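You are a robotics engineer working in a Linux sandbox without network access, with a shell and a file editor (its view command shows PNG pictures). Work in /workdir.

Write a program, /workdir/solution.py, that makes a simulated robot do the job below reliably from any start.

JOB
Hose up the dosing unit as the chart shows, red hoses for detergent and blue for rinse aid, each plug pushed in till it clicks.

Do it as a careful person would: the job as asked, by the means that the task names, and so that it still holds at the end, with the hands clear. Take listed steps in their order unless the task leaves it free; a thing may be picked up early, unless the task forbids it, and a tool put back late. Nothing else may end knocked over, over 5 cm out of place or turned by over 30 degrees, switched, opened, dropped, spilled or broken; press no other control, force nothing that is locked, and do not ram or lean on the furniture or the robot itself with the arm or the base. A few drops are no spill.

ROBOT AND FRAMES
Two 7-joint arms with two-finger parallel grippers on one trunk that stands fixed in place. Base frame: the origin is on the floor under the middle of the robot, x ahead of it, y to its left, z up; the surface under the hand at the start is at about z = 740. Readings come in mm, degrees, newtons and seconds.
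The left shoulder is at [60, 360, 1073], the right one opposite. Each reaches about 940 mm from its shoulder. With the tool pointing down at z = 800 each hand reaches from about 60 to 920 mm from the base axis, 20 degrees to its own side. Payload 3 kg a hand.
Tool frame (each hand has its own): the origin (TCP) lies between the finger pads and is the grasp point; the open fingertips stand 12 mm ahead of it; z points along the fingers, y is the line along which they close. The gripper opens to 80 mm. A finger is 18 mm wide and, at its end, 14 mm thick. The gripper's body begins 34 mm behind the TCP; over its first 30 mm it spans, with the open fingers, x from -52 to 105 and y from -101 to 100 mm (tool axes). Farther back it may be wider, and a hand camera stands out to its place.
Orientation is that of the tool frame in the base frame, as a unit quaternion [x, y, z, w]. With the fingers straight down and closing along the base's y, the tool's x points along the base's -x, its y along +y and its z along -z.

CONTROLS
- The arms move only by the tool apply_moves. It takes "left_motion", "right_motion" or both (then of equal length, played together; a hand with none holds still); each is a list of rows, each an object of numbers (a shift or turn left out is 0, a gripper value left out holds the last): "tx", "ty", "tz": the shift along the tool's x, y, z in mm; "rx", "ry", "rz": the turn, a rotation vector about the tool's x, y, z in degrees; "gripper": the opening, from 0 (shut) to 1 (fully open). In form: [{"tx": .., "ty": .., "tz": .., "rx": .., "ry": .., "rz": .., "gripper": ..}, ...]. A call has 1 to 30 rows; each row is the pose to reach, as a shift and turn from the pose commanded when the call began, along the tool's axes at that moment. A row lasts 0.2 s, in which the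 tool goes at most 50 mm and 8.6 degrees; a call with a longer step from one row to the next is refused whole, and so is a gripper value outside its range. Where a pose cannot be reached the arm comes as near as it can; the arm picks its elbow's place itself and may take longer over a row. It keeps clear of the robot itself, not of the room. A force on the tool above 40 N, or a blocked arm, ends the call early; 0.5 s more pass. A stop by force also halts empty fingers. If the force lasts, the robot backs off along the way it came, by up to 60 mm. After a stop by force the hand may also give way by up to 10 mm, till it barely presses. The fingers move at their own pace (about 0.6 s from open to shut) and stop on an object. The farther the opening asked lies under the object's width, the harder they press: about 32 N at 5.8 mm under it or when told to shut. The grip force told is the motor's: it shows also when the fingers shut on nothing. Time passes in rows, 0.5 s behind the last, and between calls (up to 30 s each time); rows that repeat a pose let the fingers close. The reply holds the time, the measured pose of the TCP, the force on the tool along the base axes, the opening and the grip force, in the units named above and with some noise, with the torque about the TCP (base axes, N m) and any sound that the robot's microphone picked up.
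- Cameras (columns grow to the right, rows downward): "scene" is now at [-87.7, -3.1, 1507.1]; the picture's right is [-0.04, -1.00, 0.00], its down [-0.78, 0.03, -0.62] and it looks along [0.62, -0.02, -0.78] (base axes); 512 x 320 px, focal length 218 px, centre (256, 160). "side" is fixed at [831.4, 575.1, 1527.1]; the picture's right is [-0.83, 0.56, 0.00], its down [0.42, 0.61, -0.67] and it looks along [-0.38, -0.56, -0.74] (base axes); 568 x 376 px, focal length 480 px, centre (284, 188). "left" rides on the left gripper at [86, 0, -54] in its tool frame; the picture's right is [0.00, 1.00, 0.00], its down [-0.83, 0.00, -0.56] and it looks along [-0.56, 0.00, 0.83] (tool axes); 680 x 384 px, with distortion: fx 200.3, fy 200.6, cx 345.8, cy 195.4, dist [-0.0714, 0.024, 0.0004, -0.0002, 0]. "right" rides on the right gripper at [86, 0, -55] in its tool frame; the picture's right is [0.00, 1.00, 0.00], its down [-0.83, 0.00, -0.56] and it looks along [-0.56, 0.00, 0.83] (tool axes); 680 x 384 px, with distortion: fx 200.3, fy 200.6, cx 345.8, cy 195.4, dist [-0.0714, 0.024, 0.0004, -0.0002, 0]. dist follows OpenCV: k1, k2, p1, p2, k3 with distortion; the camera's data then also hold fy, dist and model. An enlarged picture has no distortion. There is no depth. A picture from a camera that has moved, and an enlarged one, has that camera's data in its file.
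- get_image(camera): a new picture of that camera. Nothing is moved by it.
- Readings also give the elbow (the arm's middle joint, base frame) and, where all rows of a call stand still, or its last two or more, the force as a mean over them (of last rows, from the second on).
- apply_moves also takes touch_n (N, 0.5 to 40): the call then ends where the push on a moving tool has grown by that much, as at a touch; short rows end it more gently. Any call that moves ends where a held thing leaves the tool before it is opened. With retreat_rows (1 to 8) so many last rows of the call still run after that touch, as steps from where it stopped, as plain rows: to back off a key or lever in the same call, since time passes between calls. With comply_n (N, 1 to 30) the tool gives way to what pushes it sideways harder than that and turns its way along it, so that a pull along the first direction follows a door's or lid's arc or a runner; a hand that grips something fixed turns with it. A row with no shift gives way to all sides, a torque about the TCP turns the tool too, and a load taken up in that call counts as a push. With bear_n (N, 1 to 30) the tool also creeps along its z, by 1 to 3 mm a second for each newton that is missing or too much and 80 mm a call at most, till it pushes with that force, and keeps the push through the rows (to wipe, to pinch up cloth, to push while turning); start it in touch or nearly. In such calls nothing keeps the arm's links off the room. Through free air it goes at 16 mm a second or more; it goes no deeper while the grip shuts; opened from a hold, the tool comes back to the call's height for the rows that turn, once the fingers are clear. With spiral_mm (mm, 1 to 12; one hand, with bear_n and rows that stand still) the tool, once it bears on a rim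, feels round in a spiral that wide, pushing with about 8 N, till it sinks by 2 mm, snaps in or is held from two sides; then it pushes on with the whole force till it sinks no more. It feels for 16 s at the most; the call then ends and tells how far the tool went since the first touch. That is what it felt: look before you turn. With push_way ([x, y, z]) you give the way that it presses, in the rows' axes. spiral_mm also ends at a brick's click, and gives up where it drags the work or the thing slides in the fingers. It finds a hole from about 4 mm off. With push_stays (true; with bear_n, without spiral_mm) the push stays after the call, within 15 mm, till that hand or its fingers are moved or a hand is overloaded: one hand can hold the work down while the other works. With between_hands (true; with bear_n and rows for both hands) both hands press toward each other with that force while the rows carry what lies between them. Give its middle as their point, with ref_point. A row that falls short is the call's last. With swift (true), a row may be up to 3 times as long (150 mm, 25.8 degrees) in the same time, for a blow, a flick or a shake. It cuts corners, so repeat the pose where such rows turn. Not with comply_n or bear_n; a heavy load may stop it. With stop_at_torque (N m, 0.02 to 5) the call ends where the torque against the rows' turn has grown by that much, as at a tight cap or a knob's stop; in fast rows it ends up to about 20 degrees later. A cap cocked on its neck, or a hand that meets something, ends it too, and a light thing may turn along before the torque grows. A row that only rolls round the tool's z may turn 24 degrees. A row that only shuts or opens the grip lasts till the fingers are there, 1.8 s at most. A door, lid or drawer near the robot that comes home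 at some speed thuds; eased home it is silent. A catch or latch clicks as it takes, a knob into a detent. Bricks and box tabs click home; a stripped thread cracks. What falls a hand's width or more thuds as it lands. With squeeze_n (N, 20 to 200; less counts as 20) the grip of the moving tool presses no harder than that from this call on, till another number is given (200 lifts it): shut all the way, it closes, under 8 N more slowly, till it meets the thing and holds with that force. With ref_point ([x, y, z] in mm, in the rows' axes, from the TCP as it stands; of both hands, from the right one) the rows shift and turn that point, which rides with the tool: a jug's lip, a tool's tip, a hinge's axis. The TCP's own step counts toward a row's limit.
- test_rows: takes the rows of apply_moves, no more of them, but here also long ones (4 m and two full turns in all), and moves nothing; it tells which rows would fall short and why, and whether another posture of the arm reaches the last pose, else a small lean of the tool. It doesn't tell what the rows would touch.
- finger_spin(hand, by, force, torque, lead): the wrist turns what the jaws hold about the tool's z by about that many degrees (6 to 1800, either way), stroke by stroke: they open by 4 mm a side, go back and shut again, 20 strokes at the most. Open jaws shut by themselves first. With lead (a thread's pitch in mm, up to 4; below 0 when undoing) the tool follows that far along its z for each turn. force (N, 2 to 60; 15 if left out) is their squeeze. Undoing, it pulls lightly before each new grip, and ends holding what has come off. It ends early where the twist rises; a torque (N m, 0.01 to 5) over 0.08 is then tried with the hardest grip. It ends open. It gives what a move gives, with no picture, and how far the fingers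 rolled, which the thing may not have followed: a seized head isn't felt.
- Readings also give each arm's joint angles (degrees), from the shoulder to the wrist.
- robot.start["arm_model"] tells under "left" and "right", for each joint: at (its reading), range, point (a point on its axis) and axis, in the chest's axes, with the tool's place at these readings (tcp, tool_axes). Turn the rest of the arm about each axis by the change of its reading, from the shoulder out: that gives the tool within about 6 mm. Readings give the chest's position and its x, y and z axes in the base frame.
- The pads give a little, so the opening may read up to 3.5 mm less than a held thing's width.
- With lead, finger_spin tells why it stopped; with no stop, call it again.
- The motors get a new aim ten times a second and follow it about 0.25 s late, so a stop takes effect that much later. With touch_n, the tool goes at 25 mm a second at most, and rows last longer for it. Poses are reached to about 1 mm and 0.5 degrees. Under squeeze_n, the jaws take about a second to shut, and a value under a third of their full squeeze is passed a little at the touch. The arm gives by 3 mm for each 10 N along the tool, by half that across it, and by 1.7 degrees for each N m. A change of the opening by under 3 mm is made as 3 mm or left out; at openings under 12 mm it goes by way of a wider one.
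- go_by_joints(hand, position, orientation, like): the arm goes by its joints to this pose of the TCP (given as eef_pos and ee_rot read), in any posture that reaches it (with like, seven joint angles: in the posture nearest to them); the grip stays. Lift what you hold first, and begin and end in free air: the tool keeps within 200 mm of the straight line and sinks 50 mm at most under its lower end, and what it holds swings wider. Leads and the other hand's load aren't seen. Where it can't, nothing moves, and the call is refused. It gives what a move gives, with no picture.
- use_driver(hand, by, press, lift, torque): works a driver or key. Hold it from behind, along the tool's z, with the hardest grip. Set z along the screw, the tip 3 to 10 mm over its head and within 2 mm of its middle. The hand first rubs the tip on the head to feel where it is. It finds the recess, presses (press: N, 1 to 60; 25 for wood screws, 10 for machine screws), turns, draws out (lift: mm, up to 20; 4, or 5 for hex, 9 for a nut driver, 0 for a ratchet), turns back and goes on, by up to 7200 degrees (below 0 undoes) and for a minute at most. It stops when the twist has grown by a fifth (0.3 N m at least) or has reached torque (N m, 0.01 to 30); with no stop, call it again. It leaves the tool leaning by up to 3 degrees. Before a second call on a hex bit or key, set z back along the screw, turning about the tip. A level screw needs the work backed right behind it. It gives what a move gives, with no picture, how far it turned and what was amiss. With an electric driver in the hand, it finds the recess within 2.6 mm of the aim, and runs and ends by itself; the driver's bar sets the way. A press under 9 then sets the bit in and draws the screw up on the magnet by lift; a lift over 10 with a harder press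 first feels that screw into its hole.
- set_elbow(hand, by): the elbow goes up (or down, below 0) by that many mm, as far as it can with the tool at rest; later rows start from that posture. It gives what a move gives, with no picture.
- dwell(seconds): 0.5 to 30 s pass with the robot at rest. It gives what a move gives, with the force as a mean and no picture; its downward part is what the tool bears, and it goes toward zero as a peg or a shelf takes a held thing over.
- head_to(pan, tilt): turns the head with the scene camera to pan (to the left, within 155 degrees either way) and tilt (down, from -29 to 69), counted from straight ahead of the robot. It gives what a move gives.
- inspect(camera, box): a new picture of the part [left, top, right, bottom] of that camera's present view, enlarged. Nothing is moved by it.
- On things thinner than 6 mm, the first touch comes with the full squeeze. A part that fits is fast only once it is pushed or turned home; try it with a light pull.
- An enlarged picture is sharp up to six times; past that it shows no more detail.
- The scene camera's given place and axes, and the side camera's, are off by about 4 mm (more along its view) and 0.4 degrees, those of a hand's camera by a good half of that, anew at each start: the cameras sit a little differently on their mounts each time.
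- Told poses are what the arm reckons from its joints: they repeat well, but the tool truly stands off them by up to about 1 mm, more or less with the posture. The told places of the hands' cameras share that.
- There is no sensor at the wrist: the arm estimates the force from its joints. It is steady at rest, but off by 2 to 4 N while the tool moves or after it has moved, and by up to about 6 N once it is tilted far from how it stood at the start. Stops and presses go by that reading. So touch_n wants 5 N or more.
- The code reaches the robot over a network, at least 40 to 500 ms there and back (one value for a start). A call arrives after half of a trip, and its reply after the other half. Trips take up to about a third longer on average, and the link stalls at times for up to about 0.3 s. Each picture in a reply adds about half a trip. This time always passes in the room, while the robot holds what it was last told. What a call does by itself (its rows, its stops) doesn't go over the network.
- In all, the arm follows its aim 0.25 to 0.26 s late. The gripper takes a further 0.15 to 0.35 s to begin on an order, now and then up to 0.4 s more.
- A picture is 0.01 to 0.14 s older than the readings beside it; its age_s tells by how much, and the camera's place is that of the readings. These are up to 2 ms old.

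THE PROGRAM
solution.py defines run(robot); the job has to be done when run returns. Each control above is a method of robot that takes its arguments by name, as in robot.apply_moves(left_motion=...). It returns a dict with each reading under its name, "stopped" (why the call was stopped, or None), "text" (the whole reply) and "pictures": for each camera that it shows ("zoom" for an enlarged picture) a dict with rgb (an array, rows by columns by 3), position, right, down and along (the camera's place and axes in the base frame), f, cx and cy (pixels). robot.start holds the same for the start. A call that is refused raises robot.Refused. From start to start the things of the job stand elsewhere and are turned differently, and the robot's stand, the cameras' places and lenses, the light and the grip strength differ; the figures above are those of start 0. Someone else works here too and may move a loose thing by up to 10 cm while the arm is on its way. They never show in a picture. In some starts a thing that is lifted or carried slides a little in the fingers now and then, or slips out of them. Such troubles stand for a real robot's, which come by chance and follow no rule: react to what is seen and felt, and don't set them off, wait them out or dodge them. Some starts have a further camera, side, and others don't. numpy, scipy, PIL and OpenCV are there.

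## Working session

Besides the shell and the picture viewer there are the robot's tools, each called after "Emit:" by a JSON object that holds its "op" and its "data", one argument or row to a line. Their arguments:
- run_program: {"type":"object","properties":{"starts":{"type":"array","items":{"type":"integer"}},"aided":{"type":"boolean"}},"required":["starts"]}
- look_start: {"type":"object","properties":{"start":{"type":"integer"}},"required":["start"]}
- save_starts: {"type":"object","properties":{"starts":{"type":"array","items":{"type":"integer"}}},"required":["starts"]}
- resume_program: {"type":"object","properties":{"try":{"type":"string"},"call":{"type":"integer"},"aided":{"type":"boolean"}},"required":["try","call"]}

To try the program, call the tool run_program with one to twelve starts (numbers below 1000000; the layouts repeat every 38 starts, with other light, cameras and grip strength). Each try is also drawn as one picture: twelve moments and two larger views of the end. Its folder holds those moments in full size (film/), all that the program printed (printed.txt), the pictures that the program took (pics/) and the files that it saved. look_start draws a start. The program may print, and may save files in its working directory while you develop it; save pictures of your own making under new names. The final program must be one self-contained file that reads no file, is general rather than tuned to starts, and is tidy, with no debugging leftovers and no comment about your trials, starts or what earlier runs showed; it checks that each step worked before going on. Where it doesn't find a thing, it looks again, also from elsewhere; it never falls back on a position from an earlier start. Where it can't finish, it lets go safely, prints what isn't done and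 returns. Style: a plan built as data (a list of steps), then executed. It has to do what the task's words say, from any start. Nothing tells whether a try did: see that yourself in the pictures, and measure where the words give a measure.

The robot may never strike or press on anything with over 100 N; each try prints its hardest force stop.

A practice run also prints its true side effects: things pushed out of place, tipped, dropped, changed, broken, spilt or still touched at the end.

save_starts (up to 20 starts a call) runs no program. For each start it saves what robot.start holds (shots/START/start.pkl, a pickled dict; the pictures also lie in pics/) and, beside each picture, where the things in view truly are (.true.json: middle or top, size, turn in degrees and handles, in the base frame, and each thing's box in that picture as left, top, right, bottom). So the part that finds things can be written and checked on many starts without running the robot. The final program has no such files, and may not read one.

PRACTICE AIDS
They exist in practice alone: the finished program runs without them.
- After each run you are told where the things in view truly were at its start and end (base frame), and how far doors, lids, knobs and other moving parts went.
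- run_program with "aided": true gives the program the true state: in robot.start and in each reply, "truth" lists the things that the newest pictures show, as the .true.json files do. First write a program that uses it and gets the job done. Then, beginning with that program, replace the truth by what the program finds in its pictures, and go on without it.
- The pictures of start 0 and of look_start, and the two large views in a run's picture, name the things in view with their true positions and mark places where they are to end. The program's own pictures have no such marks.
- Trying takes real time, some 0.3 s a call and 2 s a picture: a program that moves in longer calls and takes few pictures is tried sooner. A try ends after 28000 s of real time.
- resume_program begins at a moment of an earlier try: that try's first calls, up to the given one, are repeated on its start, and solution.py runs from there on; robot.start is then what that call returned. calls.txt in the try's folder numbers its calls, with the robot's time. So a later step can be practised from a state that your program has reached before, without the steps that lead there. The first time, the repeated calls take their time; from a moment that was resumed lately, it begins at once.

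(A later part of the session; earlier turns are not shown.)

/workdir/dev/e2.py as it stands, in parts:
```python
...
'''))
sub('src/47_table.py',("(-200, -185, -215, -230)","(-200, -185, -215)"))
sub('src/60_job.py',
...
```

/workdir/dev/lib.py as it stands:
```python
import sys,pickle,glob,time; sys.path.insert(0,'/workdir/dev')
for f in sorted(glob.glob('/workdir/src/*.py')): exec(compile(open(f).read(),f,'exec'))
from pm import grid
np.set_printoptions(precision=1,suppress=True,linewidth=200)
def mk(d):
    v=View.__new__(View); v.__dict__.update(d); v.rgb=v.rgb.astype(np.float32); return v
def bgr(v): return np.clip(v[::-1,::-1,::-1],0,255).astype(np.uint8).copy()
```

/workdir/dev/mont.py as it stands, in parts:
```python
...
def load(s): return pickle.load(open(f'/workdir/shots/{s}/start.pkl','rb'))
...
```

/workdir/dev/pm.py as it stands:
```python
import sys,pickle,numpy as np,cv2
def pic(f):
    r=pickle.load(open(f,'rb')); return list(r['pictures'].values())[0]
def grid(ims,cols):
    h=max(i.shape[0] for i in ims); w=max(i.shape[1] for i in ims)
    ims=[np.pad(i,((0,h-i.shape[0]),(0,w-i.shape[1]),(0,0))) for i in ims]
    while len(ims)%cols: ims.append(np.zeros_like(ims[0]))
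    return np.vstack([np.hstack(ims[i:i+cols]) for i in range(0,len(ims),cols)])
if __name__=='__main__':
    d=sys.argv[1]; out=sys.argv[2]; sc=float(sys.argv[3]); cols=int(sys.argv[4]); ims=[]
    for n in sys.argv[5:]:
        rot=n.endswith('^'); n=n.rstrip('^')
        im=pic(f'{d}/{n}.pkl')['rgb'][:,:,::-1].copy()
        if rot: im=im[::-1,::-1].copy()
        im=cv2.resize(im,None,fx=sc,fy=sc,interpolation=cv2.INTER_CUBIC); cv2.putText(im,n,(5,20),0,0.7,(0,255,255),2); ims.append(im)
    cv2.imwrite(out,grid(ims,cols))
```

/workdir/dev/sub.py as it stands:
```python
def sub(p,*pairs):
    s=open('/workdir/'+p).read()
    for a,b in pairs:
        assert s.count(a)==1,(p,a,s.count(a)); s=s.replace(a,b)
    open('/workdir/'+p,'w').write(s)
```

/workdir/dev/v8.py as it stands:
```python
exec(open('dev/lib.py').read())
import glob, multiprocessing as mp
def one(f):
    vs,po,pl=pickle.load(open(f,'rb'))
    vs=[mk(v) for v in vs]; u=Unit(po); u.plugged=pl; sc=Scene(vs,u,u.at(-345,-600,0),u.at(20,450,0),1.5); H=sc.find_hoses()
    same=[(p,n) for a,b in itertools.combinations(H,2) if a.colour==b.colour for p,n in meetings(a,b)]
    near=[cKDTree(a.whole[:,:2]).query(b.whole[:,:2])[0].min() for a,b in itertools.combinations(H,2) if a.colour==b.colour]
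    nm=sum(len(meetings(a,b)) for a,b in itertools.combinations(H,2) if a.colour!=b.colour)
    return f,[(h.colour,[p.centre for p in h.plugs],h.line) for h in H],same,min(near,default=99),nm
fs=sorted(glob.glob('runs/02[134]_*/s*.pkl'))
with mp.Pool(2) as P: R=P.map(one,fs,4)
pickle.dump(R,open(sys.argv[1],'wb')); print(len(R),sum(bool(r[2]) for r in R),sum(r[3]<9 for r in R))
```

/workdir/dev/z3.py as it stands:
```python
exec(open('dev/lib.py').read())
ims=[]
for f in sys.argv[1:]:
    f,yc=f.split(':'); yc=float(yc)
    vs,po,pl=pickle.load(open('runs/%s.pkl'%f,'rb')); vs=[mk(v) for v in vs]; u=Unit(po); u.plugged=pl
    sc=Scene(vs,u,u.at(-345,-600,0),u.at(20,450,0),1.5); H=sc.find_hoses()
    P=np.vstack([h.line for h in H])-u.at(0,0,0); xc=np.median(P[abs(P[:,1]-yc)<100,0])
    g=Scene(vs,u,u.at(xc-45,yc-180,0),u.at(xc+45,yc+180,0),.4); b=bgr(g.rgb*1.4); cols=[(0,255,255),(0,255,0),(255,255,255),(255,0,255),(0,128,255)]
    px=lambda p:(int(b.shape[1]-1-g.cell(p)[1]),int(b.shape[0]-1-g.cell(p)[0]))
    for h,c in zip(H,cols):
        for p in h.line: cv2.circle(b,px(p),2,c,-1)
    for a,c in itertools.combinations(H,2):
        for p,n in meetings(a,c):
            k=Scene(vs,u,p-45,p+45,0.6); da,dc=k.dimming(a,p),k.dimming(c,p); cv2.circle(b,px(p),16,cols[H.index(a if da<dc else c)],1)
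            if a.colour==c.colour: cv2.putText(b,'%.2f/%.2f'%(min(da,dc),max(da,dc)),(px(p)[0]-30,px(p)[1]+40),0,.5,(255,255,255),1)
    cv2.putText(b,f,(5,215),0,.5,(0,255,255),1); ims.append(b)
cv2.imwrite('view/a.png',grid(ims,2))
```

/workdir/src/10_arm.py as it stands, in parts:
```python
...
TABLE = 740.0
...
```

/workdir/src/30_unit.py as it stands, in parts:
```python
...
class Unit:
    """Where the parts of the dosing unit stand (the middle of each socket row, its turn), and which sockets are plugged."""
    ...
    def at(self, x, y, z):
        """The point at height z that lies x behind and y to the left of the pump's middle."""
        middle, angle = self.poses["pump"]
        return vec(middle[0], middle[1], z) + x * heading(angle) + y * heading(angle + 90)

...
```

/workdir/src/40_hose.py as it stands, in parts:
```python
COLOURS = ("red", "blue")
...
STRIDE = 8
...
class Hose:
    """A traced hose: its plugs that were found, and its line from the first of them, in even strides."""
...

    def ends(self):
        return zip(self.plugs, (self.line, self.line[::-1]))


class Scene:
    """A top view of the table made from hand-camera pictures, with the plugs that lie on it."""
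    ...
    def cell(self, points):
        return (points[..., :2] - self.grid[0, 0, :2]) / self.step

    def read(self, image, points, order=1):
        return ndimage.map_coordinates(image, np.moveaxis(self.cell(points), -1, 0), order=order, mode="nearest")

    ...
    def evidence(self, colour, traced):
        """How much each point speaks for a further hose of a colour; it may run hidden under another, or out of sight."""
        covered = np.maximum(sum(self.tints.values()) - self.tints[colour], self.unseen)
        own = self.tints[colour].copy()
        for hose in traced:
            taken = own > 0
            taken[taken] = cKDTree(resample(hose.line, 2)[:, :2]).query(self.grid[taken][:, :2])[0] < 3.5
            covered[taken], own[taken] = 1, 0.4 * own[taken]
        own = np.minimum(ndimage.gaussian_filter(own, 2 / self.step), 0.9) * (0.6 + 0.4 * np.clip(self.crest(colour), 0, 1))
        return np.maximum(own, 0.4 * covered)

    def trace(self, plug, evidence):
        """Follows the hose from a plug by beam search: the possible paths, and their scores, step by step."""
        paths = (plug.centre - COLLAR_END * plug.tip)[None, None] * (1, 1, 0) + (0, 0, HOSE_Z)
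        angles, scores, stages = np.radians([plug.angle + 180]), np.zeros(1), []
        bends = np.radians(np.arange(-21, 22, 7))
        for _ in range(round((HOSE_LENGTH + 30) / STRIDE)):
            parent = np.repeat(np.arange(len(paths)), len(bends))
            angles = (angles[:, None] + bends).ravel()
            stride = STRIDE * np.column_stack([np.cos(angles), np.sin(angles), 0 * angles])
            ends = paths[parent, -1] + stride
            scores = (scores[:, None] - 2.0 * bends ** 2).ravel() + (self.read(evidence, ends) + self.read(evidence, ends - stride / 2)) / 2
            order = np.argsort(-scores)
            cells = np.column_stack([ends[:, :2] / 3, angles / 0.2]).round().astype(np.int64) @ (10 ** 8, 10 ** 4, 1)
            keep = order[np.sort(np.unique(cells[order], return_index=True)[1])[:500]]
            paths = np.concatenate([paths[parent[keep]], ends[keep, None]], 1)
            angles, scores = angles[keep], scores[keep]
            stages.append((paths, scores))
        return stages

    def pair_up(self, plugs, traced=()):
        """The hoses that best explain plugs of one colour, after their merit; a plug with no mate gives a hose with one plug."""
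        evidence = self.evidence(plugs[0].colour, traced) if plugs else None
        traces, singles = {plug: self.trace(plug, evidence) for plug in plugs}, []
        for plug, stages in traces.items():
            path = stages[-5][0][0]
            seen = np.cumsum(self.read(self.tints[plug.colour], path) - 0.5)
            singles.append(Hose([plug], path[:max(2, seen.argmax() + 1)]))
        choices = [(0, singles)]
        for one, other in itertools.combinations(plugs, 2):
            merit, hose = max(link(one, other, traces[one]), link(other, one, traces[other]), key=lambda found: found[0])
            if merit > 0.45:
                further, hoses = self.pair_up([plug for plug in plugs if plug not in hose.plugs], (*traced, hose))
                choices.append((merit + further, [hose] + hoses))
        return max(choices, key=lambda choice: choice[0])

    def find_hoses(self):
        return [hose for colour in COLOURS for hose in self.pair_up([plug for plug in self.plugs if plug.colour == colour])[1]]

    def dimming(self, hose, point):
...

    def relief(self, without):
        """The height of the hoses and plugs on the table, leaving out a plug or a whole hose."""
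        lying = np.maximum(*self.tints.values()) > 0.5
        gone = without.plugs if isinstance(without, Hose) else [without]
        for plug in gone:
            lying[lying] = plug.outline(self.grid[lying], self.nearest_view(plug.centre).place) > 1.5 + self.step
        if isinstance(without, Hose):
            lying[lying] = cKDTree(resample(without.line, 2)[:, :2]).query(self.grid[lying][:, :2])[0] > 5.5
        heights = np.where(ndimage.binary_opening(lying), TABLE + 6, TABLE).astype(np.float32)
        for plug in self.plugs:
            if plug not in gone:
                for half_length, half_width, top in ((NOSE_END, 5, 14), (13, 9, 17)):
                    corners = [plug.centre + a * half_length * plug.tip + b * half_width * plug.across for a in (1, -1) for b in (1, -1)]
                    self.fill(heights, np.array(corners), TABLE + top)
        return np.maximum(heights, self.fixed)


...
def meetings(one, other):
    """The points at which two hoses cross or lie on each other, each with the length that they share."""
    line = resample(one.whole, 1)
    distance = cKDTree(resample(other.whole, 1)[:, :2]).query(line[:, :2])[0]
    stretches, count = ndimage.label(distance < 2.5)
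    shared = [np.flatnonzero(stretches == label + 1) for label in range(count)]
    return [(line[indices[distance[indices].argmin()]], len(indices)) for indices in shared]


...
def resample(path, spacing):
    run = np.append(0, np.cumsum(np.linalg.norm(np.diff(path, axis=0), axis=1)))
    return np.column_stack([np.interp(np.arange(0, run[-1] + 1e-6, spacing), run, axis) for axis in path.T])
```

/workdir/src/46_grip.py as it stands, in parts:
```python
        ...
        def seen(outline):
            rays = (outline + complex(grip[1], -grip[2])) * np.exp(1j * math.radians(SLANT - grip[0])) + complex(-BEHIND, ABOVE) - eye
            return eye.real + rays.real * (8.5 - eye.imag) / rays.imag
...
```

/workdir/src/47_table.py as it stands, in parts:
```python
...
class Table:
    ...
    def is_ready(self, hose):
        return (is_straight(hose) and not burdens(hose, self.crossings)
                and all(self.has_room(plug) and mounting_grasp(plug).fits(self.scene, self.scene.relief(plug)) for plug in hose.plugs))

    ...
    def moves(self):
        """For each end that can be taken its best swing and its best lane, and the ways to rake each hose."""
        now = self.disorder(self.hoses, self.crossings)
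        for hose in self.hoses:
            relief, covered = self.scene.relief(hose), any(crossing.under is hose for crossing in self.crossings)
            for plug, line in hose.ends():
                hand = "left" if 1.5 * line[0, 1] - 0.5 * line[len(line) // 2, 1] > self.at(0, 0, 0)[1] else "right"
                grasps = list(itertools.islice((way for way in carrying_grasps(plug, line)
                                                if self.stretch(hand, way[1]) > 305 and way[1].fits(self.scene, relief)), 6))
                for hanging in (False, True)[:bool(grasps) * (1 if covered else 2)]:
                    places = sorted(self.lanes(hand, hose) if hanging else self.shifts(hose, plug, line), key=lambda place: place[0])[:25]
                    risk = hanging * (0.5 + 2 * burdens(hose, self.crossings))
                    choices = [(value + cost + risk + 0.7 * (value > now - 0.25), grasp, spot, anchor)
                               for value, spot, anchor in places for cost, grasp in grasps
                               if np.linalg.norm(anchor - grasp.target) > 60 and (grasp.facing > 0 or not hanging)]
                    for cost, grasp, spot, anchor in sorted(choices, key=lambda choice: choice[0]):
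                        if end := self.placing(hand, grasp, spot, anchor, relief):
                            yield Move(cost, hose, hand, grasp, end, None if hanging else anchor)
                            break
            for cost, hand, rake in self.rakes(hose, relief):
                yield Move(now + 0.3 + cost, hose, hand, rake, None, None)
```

View /workdir/view/a.png

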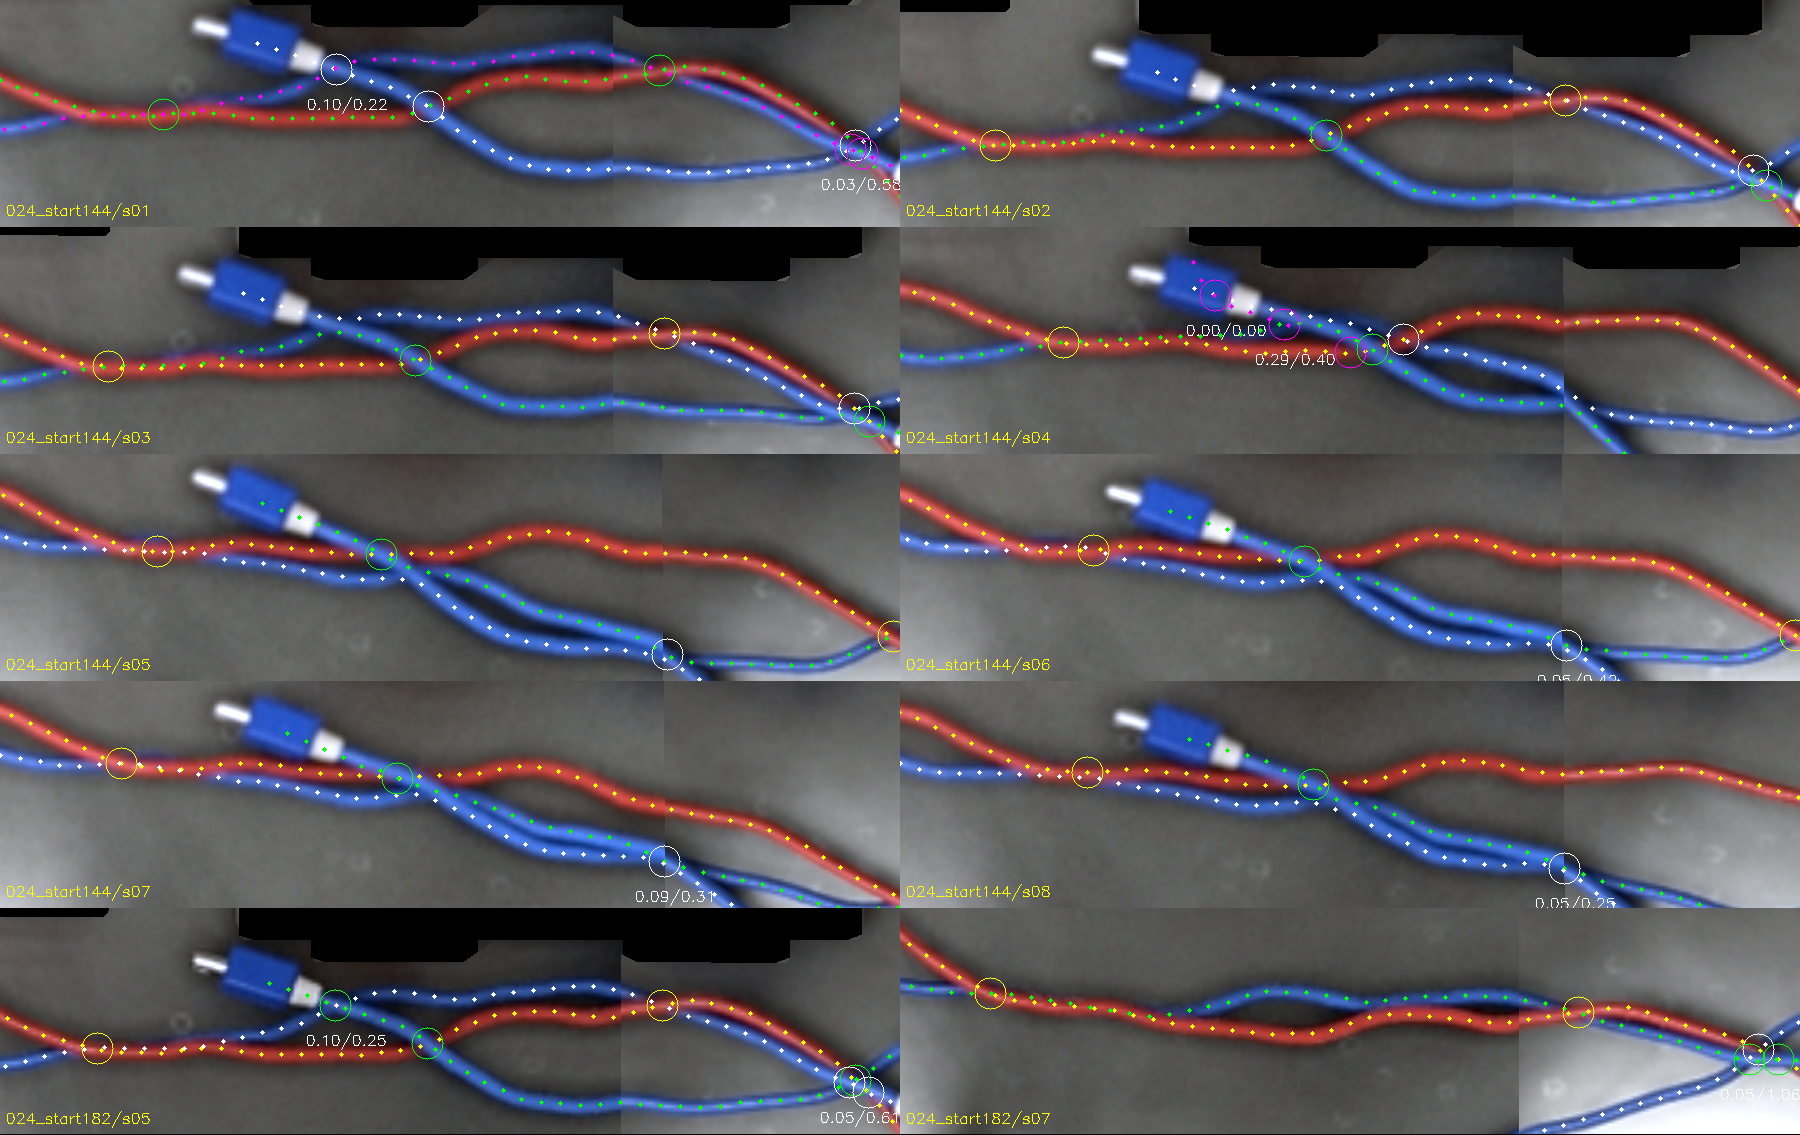

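```bash
cd /workdir && cat > dev/v10.py <<'E'
exec(open('dev/lib.py').read())
import multiprocessing as mp
F=['024_start144/s0%d'%i for i in range(1,9)]+['024_start182/s0%d'%i for i in (1,2,5,6)]+['023_start106/s0%d'%i for i in(1,4,5)]
SC=[]
for f in F:
    vs,po,pl=pickle.load(open('runs/%s.pkl'%f,'rb')); vs=[mk(v) for v in vs]; u=Unit(po); u.plugged=pl
    SC.append(Scene(vs,u,u.at(-345,-600,0),u.at(20,450,0),1.5))
src=open('src/40_hose.py').read()
def one(P):
    bend,take,rad,cw=P
    s=src.replace('2.0 * bends','%f * bends'%bend).replace('covered[taken], own[taken] = 1, 0.4 * own[taken]','covered[taken] = %f'%(take/.4)).replace('< 3.5','< %f'%rad).replace('(0.6 + 0.4 * np.clip','(%f + %f * np.clip'%(1-cw,cw))
    s=s.replace('return np.maximum(own, 0.4 * covered)','return np.where(covered>1.001, 0.4*covered, np.maximum(own, 0.4 * covered))')
    g=dict(globals()); exec(s,g); out=''
    for sc in SC:
        sc.__class__=g['Scene']; pl=[p for p in sc.plugs if p.colour=='blue']; H=[h for h in sc.pair_up(pl)[1] if len(h.plugs)==2]
        if len(H)!=2: out+='?'; continue
        a,b=[resample(h.line,1) for h in H]; a=a[np.argsort(a[:,1])]; b=b[np.argsort(b[:,1])]
        y=np.arange(max(a[0,1],b[0,1]),min(a[-1,1],b[-1,1])); d=np.interp(y,a[:,1],a[:,0])-np.interp(y,b[:,1],b[:,0]); d=d[abs(d)>2]
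        out+=str((d[1:]*d[:-1]<0).sum())
    return P,out
Ps=list(itertools.product((2,4,7),(.41,.55,.65),(2.5,3.5),(0,.4)))
with mp.Pool(2) as p:
    for P,o in p.imap(one,Ps): print(P,o,o.count('2'),flush=True)
E
OMP_NUM_THREADS=1 timeout 570 python dev/v10.py
```

```text
(2, 0.41, 2.5, 0) 220000002222222 9
(2, 0.41, 2.5, 0.4) 202000002222222 9
(2, 0.41, 3.5, 0) 220000002222222 9
(2, 0.41, 3.5, 0.4) 200000002222222 8
(2, 0.55, 2.5, 0) 220000002222222 9
(2, 0.55, 2.5, 0.4) 202000002222222 9
(2, 0.55, 3.5, 0) 220000002222222 9
(2, 0.55, 3.5, 0.4) 200000002222222 8
(2, 0.65, 2.5, 0) 220000002222222 9
(2, 0.65, 2.5, 0.4) 202200202222222 11
(2, 0.65, 3.5, 0) 220000002222222 9
(2, 0.65, 3.5, 0.4) 202200222222222 12
(4, 0.41, 2.5, 0) 222000002222222 10
(4, 0.41, 2.5, 0.4) 222002002222222 11
(4, 0.41, 3.5, 0) 222000002222222 10
(4, 0.41, 3.5, 0.4) 222000002222222 10
(4, 0.55, 2.5, 0) 222000202222222 11
(4, 0.55, 2.5, 0.4) 222000002222222 10
(4, 0.55, 3.5, 0) 220000202222222 10
(4, 0.55, 3.5, 0.4) 222200002222222 11
(4, 0.65, 2.5, 0) 222020222222222 13
(4, 0.65, 2.5, 0.4) 222002202222222 12
(4, 0.65, 3.5, 0) 222020202222222 12
(4, 0.65, 3.5, 0.4) 222002202222222 12
(7, 0.41, 2.5, 0) 222220022222222 13
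(7, 0.41, 2.5, 0.4) 222222002222222 13
(7, 0.41, 3.5, 0) 222220002222222 12
(7, 0.41, 3.5, 0.4) 222220002222222 12
(7, 0.55, 2.5, 0) 222220022222222 13
(7, 0.55, 2.5, 0.4) 222222002222222 13
(7, 0.55, 3.5, 0) 222222002222222 13
(7, 0.55, 3.5, 0.4) 222222002222222 13
(7, 0.65, 2.5, 0) 222220222222222 14
(7, 0.65, 2.5, 0.4) 222222022222222 14
(7, 0.65, 3.5, 0) 222222202222222 14
(7, 0.65, 3.5, 0.4) 222222022222222 14
```

```bash
cd /workdir && sed -i 's/^Ps=.*/Ps=list(itertools.product((6,8,11),(.65,.72,.78),(3,4),(0,.25)))/' dev/v10.py && OMP_NUM_THREADS=1 timeout 570 python dev/v10.py
```

```text
(6, 0.65, 3, 0) 222222222222222 15
(6, 0.65, 3, 0.25) 222222002222222 13
(6, 0.65, 4, 0) 222222002222222 13
(6, 0.65, 4, 0.25) 222220022222222 13
(6, 0.72, 3, 0) 222222202222222 14
(6, 0.72, 3, 0.25) 222222002222222 13
(6, 0.72, 4, 0) 222222002222222 13
(6, 0.72, 4, 0.25) 222222022222222 14
(6, 0.78, 3, 0) 222222202222222 14
(6, 0.78, 3, 0.25) 222222002222222 13
(6, 0.78, 4, 0) 222222222222222 15
(6, 0.78, 4, 0.25) 222222022222222 14
(8, 0.65, 3, 0) 222222222222222 15
(8, 0.65, 3, 0.25) 222200222222222 13
(8, 0.65, 4, 0) 222222222222222 15
(8, 0.65, 4, 0.25) 222220222222222 14
(8, 0.72, 3, 0) 222222222222222 15
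(8, 0.72, 3, 0.25) 222202202222222 13
(8, 0.72, 4, 0) 222222222222222 15
(8, 0.72, 4, 0.25) 222222222222222 15
(8, 0.78, 3, 0) 222222222222222 15
(8, 0.78, 3, 0.25) 222222202222222 14
(8, 0.78, 4, 0) 222222222222222 15
(8, 0.78, 4, 0.25) 222222022222222 14
(11, 0.65, 3, 0) 222222222222222 15
(11, 0.65, 3, 0.25) 222222022222222 14
(11, 0.65, 4, 0) 222222222222222 15
(11, 0.65, 4, 0.25) 222222222222222 15
(11, 0.72, 3, 0) 222222222222222 15
(11, 0.72, 3, 0.25) 222222002222222 13
(11, 0.72, 4, 0) 222222222222222 15
(11, 0.72, 4, 0.25) 222222222222222 15
(11, 0.78, 3, 0) 222222222222222 15
(11, 0.78, 3, 0.25) 222222202222222 14
(11, 0.78, 4, 0) 222222022222222 14
(11, 0.78, 4, 0.25) 222222222222222 15
```

```bash
cd /workdir && cp /tmp/src_bak_024/40_hose.py src/40_hose.py && python - <<'E'
exec(open('dev/sub.py').read())
sub('src/40_hose.py',
('''        covered = np.maximum(sum(self.tints.values()) - self.tints[colour], self.unseen)
        own = self.tints[colour].copy()
        for hose in traced:
            taken = own > 0
            taken[taken] = cKDTree(resample(hose.line, 2)[:, :2]).query(self.grid[taken][:, :2])[0] < 4
            covered[taken], own[taken] = 1, 0.4 * own[taken]
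        return np.maximum(np.minimum(ndimage.gaussian_filter(own, 2 / self.step), 0.9), 0.4 * covered)
''','''        covered = np.maximum(sum(self.tints.values()) - self.tints[colour], self.unseen)
        evidence = np.maximum(np.minimum(ndimage.gaussian_filter(self.tints[colour], 2 / self.step), 0.9), 0.4 * covered)
        for hose in traced:
            taken = self.tints[colour] > 0
            taken[taken] = cKDTree(resample(hose.line, 2)[:, :2]).query(self.grid[taken][:, :2])[0] < 3.5
            evidence[taken] = 0.68
        return evidence
'''),
('2.0 * bends ** 2','8 * bends ** 2'))
E
OMP_NUM_THREADS=1 timeout 570 python dev/v8.py dev/new.pkl; python dev/v9.py; python - <<'E'
import pickle,numpy as np
from scipy.spatial import cKDTree
A,B=[pickle.load(open('dev/%s.pkl'%n,'rb')) for n in('old','new')]
D=[]
for a,b in zip(A,B):
    for c,P,l in b[1]:
        old=np.vstack([np.linspace(h[2][:-1],h[2][1:],8).reshape(-1,3) for h in a[1] if h[0]==c])
        D.append((cKDTree(old).query(l[:-1])[0].max(),a[0][5:-4]))
D.sort(reverse=True); print([('%.0f'%d,f) for d,f in D[:14]],np.percentile([d for d,f in D],[50,90,99]))
E
```

```text
369 21 31
021_start50/s04  [12] [23] 
021_start51/s01  [] [] (3, 1)
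021_start51/s10  [11, 12] [18, 35] 
023_start106/s01  [7, 7] [7, 10] 
023_start106/s04  [6, 8] [10, 6] 
023_start106/s05  [8, 7] [7, 10] 
023_start76/s03  [] [] (4, 3)
023_start76/s08  [] [] (3, 4)
023_start76/s09  [] [] (4, 3)
023_start89/s01  [] [] (2, 3)
024_start114/s02  [] [] (4, 3)
024_start114/s04  [] [] (4, 3)
024_start114/s05  [] [] (4, 3)
024_start114/s06  [] [] (4, 3)
024_start114/s07  [] [] (3, 2)
024_start127/s38  [12] [6, 12] 
024_start127/s43  [31, 59, 70, 135, 48] [50, 362] 
024_start144/s01  [9, 7] [6, 9] 
024_start144/s02  [6, 8] [11, 7] 
024_start144/s03  [9, 7] [10, 9] 
024_start144/s04  [15, 11] [15, 9, 60, 67, 18] 
024_start144/s05  [] [8, 19] (3, 2)
024_start144/s06  [13] [13, 19] (3, 2)
024_start144/s07  [] [21, 13] (3, 2)
024_start144/s08  [18] [16, 26] 
024_start152/s01  [] [] (4, 3)
024_start152/s02  [] [] (4, 3)
024_start152/s04  [] [] (4, 3)
024_start182/s01  [7, 8] [10, 7] 
024_start182/s02  [7, 9] [7, 10] 
024_start182/s05  [7, 7] [9, 6] 
024_start182/s06  [7, 7] [6, 7] (6, 5)
024_start182/s07  [8] [7] (4, 5)
024_start182/s08  [8] [7] (5, 4)
024_start182/s09  [] [] (5, 4)
[('14', '024_start144/s04'), ('9', '023_start76/s09'), ('8', '024_start182/s09'), ('8', '023_start76/s06'), ('7', '021_start51/s01'), ('7', '024_start114/s05'), ('7', '024_start152/s13'), ('7', '024_start114/s07'), ('7', '024_start152/s06'), ('7', '023_start80/s01'), ('7', '021_start51/s10'), ('7', '024_start152/s02'), ('7', '024_start118/s01'), ('7', '021_start57/s03')] [2.9303299  5.37381735 6.90986222]
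```

```bash
cd /workdir && python - <<'E'
s=open('dev/v10.py').read()
a=s.index("    s=src.replace"); b=s.index("    g=dict")
s=s[:a]+"    s=src.replace('8 * bends','%f * bends'%bend).replace('= 0.68','= %f'%take).replace('< 3.5','< %f'%rad).replace('2 / self.step), 0.9)','%f / self.step), 0.9)'%cw)\n"+s[b:]
import re
s=re.sub(r'Ps=.*','Ps=list(itertools.product((2,3,4.5),(.72,.78,.84),(3,4),(2,1.2)))',s)
open('dev/v10.py','w').write(s)
E
OMP_NUM_THREADS=1 timeout 570 python dev/v10.py
```

```text
(2, 0.72, 3, 2) 220200002222222 10
(2, 0.72, 3, 1.2) 222020002222222 11
(2, 0.72, 4, 2) 220202002222222 11
(2, 0.72, 4, 1.2) 222020002222222 11
(2, 0.78, 3, 2) 222220222222222 14
(2, 0.78, 3, 1.2) 222220022222222 13
(2, 0.78, 4, 2) 224200002222222 10
(2, 0.78, 4, 1.2) 222200002222222 11
(2, 0.84, 3, 2) 202220220222220 11
(2, 0.84, 3, 1.2) 202220222222222 13
(2, 0.84, 4, 2) 224200222222400 9
(2, 0.84, 4, 1.2) 224200002222222 10
(3, 0.72, 3, 2) 222200022222222 12
(3, 0.72, 3, 1.2) 222202002222222 12
(3, 0.72, 4, 2) 222200022222222 12
(3, 0.72, 4, 1.2) 222022202222222 13
(3, 0.78, 3, 2) 222202222222222 14
(3, 0.78, 3, 1.2) 222202202222222 13
(3, 0.78, 4, 2) 222202222222222 14
(3, 0.78, 4, 1.2) 222222202222222 14
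(3, 0.84, 3, 2) 020222220022200 9
(3, 0.84, 3, 1.2) 224222202222222 13
(3, 0.84, 4, 2) 222222222002222 13
(3, 0.84, 4, 1.2) 224222202222222 13
(4.5, 0.72, 3, 2) 222202222222222 14
(4.5, 0.72, 3, 1.2) 222202002222222 12
(4.5, 0.72, 4, 2) 222202222222222 14
(4.5, 0.72, 4, 1.2) 222202002222222 12
(4.5, 0.78, 3, 2) 222202222222222 14
(4.5, 0.78, 3, 1.2) 222222222222222 15
(4.5, 0.78, 4, 2) 222202222222222 14
(4.5, 0.78, 4, 1.2) 222202002222222 12
(4.5, 0.84, 3, 2) 222202222022222 13
(4.5, 0.84, 3, 1.2) 224222222222222 14
(4.5, 0.84, 4, 2) 222222222242422 13
(4.5, 0.84, 4, 1.2) 222222222222222 15
```

```bash
cd /workdir && sed -i 's/8 \* bends \*\* 2/4 * bends ** 2/; s/evidence\[taken\] = 0.68/evidence[taken] = 0.78/; s/0.9), 0.4 \* covered)/0.9), 0.25 * covered)/' src/40_hose.py && OMP_NUM_THREADS=1 timeout 570 python dev/v8.py dev/new.pkl; python dev/v9.py
```

```text
369 23 33
021_start50/s04  [12] [15] 
021_start51/s01  [] [] (3, 2)
021_start51/s10  [11, 12] [46] 
023_start106/s01  [7, 7] [9, 7] 
023_start106/s04  [6, 8] [9, 7] 
023_start106/s05  [8, 7] [9, 6] 
023_start76/s03  [] [] (4, 3)
023_start76/s04  [] [] (3, 4)
023_start76/s05  [] [] (3, 4)
023_start76/s08  [] [] (3, 4)
023_start76/s09  [] [] (4, 3)
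024_start127/s23  [] [93] 
024_start127/s25  [] [108] 
024_start127/s38  [12] [12] 
024_start127/s43  [31, 59, 70, 135, 48] [41, 95, 105, 91, 71] 
024_start144/s01  [9, 7] [9, 7] 
024_start144/s02  [6, 8] [9, 7] 
024_start144/s03  [9, 7] [68, 114] 
024_start144/s04  [15, 11] [40, 8, 7, 141, 19] (6, 7)
024_start144/s05  [] [9, 11] 
024_start144/s06  [13] [9, 20] 
024_start144/s07  [] [21] (3, 2)
024_start144/s08  [18] [16, 26] 
024_start152/s03  [] [] (3, 4)
024_start182/s01  [7, 8] [7, 10] 
024_start182/s02  [7, 9] [7, 9] 
024_start182/s05  [7, 7] [9, 8] 
024_start182/s06  [7, 7] [6, 7] (6, 5)
024_start182/s07  [8] [7] (4, 5)
024_start182/s08  [8] [8] (5, 4)
```

```bash
cd /workdir && sed -i 's/4 \* bends \*\* 2/4.5 * bends ** 2/; s/evidence\[taken\] = 0.78/evidence[taken] = 0.7/' src/40_hose.py && python - <<'E'
exec(open('dev/sub.py').read())
sub('src/40_hose.py',
('''            singles.append(Hose([plug], path[:max(2, seen.argmax() + 1)]))
''','''            if all(hose.distance(plug.centre) > 10 for hose in traced):
                singles.append(Hose([plug], path[:max(2, seen.argmax() + 1)]))
'''),
('''    def ends(self):
''','''    def distance(self, points):
        """How far points are from the hose, as seen from above."""
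        return cKDTree(resample(self.whole, 1)[:, :2]).query(points[..., :2])[0]

    def ends(self):
'''),
('cKDTree(resample(hose.line, 2)[:, :2]).query(self.grid[taken][:, :2])[0] < 3.5','hose.distance(self.grid[taken]) < 3.5'),
('''    distance = cKDTree(resample(other.whole, 1)[:, :2]).query(line[:, :2])[0]
''','''    distance = other.distance(line)
'''),
('''    def relief(self, without):
        """The height of the hoses and plugs on the table, leaving out a plug or a whole hose."""
''','''    def relief(self, hoses, without):
        """The height of the hoses and plugs on the table, leaving out a plug or a whole hose."""
'''),
('''            lying[lying] = cKDTree(resample(without.line, 2)[:, :2]).query(self.grid[lying][:, :2])[0] > 5.5
        heights = np.where(ndimage.binary_opening(lying), TABLE + 6, TABLE).astype(np.float32)
''','''            lying[lying] = without.distance(self.grid[lying]) > 5.5
        heights = np.where(ndimage.binary_opening(lying), TABLE + 6, TABLE).astype(np.float32)
        others = [np.round(self.cell(hose.line)[:, ::-1]).astype(np.int32) for hose in hoses if gone[0] not in hose.plugs]
        cv2.polylines(heights, others, False, TABLE + 6, round(4.5 / self.step))
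'''))
sub('src/47_table.py',('self.scene.relief(plug)','self.scene.relief(self.hoses, plug)'),('self.scene.relief(hose)','self.scene.relief(self.hoses, hose)'))
E
OMP_NUM_THREADS=1 timeout 570 python dev/v8.py dev/new.pkl; python dev/v9.py; python dev/v6.py 024_start144/s0{2,3,4,5,6,7,8} 024_start127/s09 024_start127/s23 024_start127/s39 024_start127/s43 024_start127/s05
```

```text
369 18 32
021_start50/s04  [12] [16] 
021_start51/s01  [] [] (3, 2)
021_start51/s10  [11, 12] [62] 
023_start106/s01  [7, 7] [9, 8] 
023_start106/s04  [6, 8] [9, 7] 
023_start106/s05  [8, 7] [9, 6] 
023_start76/s03  [] [] (4, 3)
023_start76/s04  [] [] (3, 4)
023_start76/s05  [] [] (3, 4)
023_start76/s08  [] [] (3, 4)
023_start76/s09  [] [] (4, 3)
024_start127/s38  [12] [15] 
024_start127/s43 PAIRING [2, 2, 2, 1] [2, 2, 2] [31, 59, 70, 135, 48] [] 
024_start144/s01  [9, 7] [9, 7] 
024_start144/s02  [6, 8] [9, 7] 
024_start144/s03  [9, 7] [10, 9] 
024_start144/s04 PAIRING [2, 2, 2, 1] [2, 2, 2] [15, 11] [11, 18, 8] (6, 4)
024_start144/s06  [13] [12, 17] (3, 2)
024_start144/s07  [] [] (3, 2)
024_start144/s08  [18] [15, 23] 
024_start152/s01  [] [] (4, 3)
024_start152/s03  [] [] (3, 4)
024_start152/s11  [] [] (2, 3)
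024_start182/s01  [7, 8] [6, 8] 
024_start182/s02  [7, 9] [6, 9] 
024_start182/s05  [7, 7] [7, 10] 
024_start182/s06  [7, 7] [7, 7] (6, 5)
024_start182/s07  [8] [7] (4, 5)
024_start182/s08  [8] [8] (5, 4)
024_start144/s02 3 ['blue', 'blue'] [0, 0, 0] ['2.39/0.55', '2.05/0.07', '2.39/0.18', '0.16/2.00', '0.02/82.33', '0.12/0.26', '0.54/0.07'] now 17.6 ['18.2R', '18.2R', '18.2R', '18.2R', '18.2R'] ('left', (25, 0))
024_start144/s03 3 ['blue', 'blue'] [0, 0, 0] ['2.41/0.52', '2.12/0.07', '2.42/0.19', '0.09/2.04', '0.04/78.39', '0.53/0.02', '0.05/0.20'] now 19.5 ['18.2S', '19.4S', '20.1R', '20.1R', '20.1R'] ('right', (0, 0, 1, 0, 0, 0))
024_start144/s04 3 ['blue', 'blue'] [0, 0, 0] ['0.04/1.91', '2.08/0.07', '2.08/0.17', '0.10/73.44', '0.15/0.38', '0.08/0.58', '0.42/0.10'] now 19.3 ['19.0S', '19.8R', '19.9R', '19.9R', '19.9R'] ('right', (0, 0, 1, 0, 0, 0))
024_start144/s05 3 ['blue', 'blue'] [0, 0, 0] ['2.22/0.02', '0.05/1.98', '0.09/16.58'] now 8.2 ['7.9S', '8.7R', '8.7R', '8.7R', '8.7R'] ('right', (0, 0, 1, 0, 0, 0))
024_start144/s06 3 ['blue', 'blue'] [0, 0, 0] ['0.03/2.04', '2.29/0.07', '0.06/0.38', '0.10/0.21'] now 11.7 ['5.4S', '6.9H', '12.2R', '12.2R', '12.2R'] ('right', (0, 0, 1, 0, 0, 0))
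024_start144/s07 3 ['blue', 'blue'] [0, 0, 0] ['0.04/2.06', '2.40/0.11'] now 5.6 ['3.3H', '5.1S', '6.2R', '6.3R', '6.3R'] ('right', (40, 0, 1, 0, 0, 0))
024_start144/s08 3 ['blue', 'blue'] [0, 0, 0] ['2.28/0.03', '0.07/2.82', '0.02/0.21', '0.05/0.10'] now 12.0 ['5.9S', '7.4H', '12.4R', '12.4R', '12.4R'] ('right', (20, 0, 1, 0, 0, 0))
024_start127/s09 3 ['blue', 'blue'] [1, 0, 0] [] now 1.7 ['1.4S', '2.3R', '2.3R', '2.4R', '2.4R'] ('right', (0, 0, 1, 0, 6, 0))
024_start127/s23 3 ['blue', 'blue'] [0, 0, 0] [] now 2.5 ['1.7S', '2.2S', '2.4H', '3.2S', '3.2S'] ('right', (0, 0, 1, 0, 6, 0))
024_start127/s39 3 ['blue', 'blue'] [0, 0, 0] ['2.15/0.03'] now 3.2 ['2.1S', '2.6S', '3.8S', '3.8S', '4.0S'] ('right', (0, 0, 1, 0, 6, 0))
024_start127/s43 3 ['blue', 'blue'] [0, 0, 0] ['2.14/0.01'] now 3.2 ['2.1S', '2.6S', '3.8S', '3.8S', '4.0S'] ('right', (0, 0, 1, 0, 6, 0))
024_start127/s05 3 ['blue', 'blue'] [0, 0, 0] [] now 2.2 ['2.0S', '2.1S', '2.5H', '2.8R', '2.8R'] ('left', (40, 0, 1, 0, 0, 0))
```

View /workdir/view/a.png

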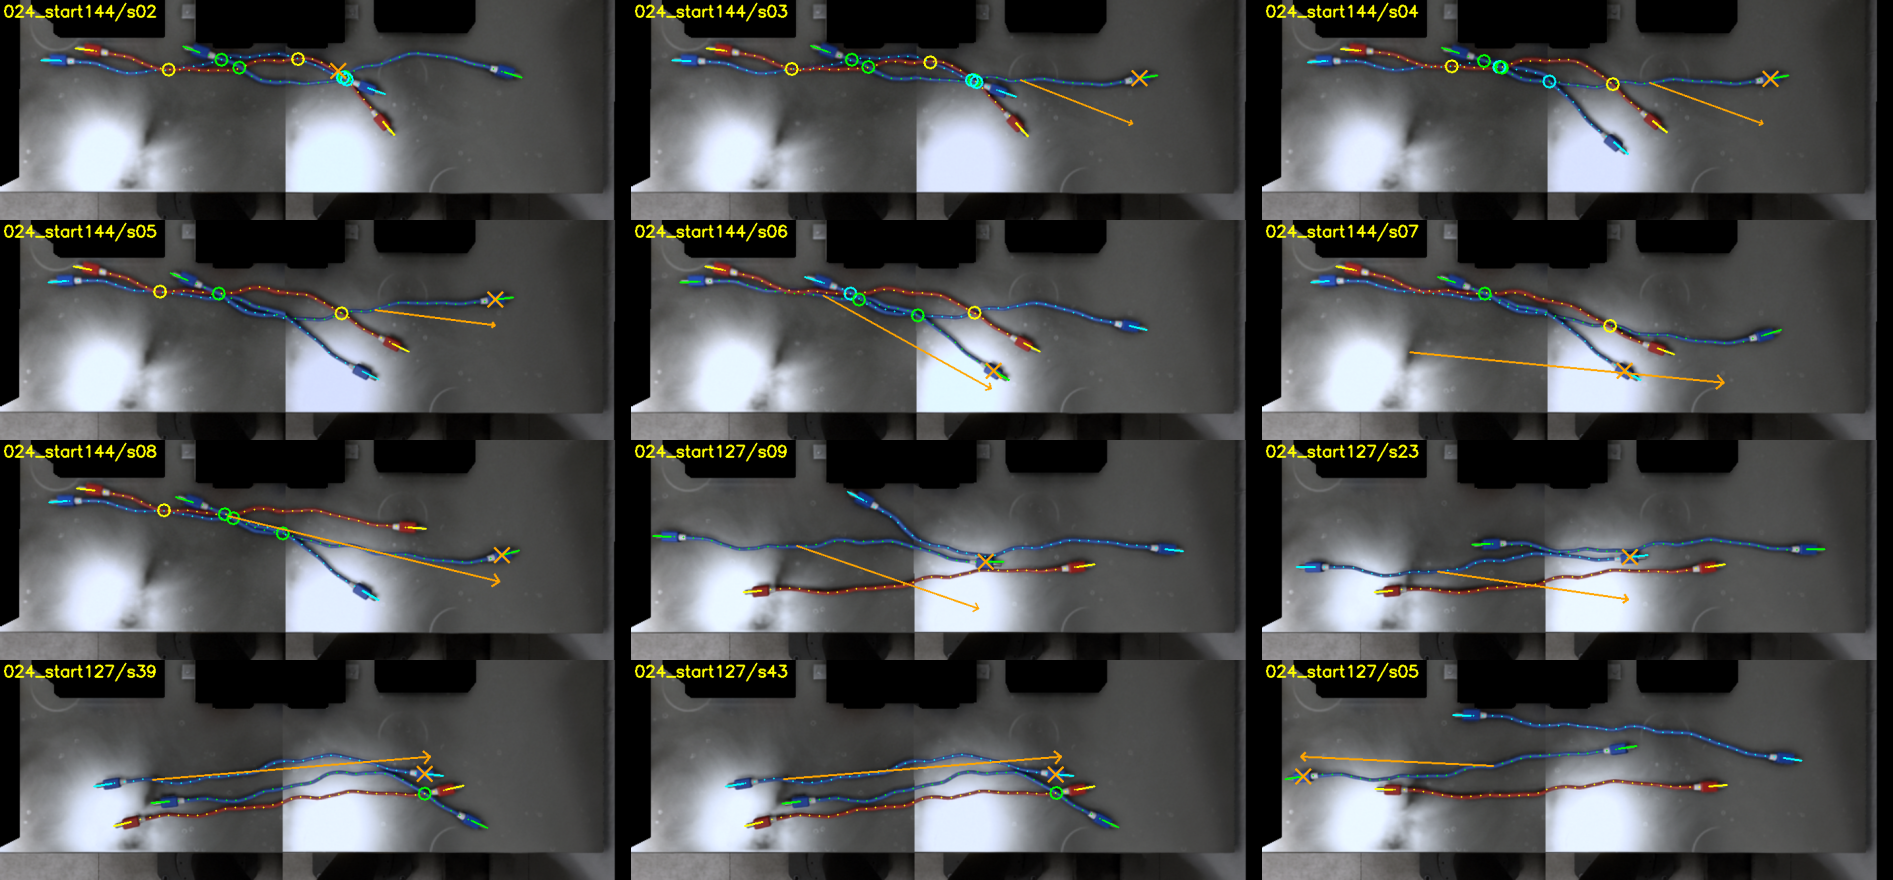

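```bash
cd /workdir && python - <<'E'
exec(open('dev/sub.py').read())
sub('src/40_hose.py',
('''    def find_hoses(self):
        return [hose for colour in COLOURS for hose in self.pair_up([plug for plug in self.plugs if plug.colour == colour])[1]]
''','''    def centred(self, hose):
        """The hose with its line drawn onto the middle of its colour, so that two lines meet where two hoses look like one."""
        line = hose.line
        for _ in range(2):
            offsets = np.linspace(-4, 4, 9)[:, None, None] * np.cross(Z, np.gradient(line, axis=0)) / STRIDE
            weights = self.read(self.tints[hose.colour], line + offsets)[..., None] + 0.05
            line = line + (offsets * weights).sum(0) / weights.sum(0)
        return Hose(hose.plugs, line[3:len(line) - 3 * (len(hose.plugs) - 1)])

    def find_hoses(self):
        by_colour = [[plug for plug in self.plugs if plug.colour == colour] for colour in COLOURS]
        return [self.centred(hose) for plugs in by_colour for hose in self.pair_up(plugs)[1]]
'''))
E
OMP_NUM_THREADS=1 timeout 570 python dev/v8.py dev/new.pkl; python dev/v9.py; python dev/z3.py 024_start144/s0{3,4,5,6,7,8}:30 023_start76/s0{3,5,9}:-50 024_start152/s01:0 021_start51/s01:0 021_start51/s10:0 024_start127/s23:-30 024_start127/s39:-150
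```

```text
369 20 34
021_start50/s04  [12] [25] 
021_start51/s02  [] [] (2, 3)
021_start51/s10  [11, 12] [85] 
023_start106/s01  [7, 7] [20, 10] (5, 6)
023_start106/s04  [6, 8] [18, 10] (5, 6)
023_start106/s05  [8, 7] [17, 9] 
023_start76/s01  [] [] (3, 4)
023_start76/s02  [] [] (3, 4)
023_start76/s04  [] [] (3, 4)
023_start76/s05  [] [] (3, 4)
023_start76/s08  [] [] (3, 4)
023_start76/s09  [] [] (4, 3)
023_start77/s01  [] [] (4, 5)
023_start89/s01  [] [] (2, 3)
023_start89/s02  [] [] (2, 3)
024_start114/s12  [] [] (2, 3)
024_start127/s01  [] [] (2, 3)
024_start127/s02  [] [] (2, 3)
024_start127/s38  [12] [20] 
024_start127/s43 PAIRING [2, 2, 2, 1] [2, 2, 2] [31, 59, 70, 135, 48] [] 
024_start144/s01  [9, 7] [16, 10] 
024_start144/s02  [6, 8] [16, 9] 
024_start144/s03  [9, 7] [17, 11] 
024_start144/s04 PAIRING [2, 2, 2, 1] [2, 2, 2] [15, 11] [50, 13] (6, 4)
024_start144/s05  [] [1, 29] 
024_start144/s06  [13] [20, 24] 
024_start144/s07  [] [16, 26] 
024_start144/s08  [18] [21, 32] 
024_start152/s03  [] [] (3, 4)
024_start152/s11  [] [] (2, 3)
024_start182/s01  [7, 8] [9, 11] 
024_start182/s02  [7, 9] [10, 14] 
024_start182/s05  [7, 7] [10, 13] 
024_start182/s06  [7, 7] [6, 8] (6, 5)
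024_start182/s07  [8] [12] (4, 5)
024_start182/s08  [8] [13] (5, 4)
```

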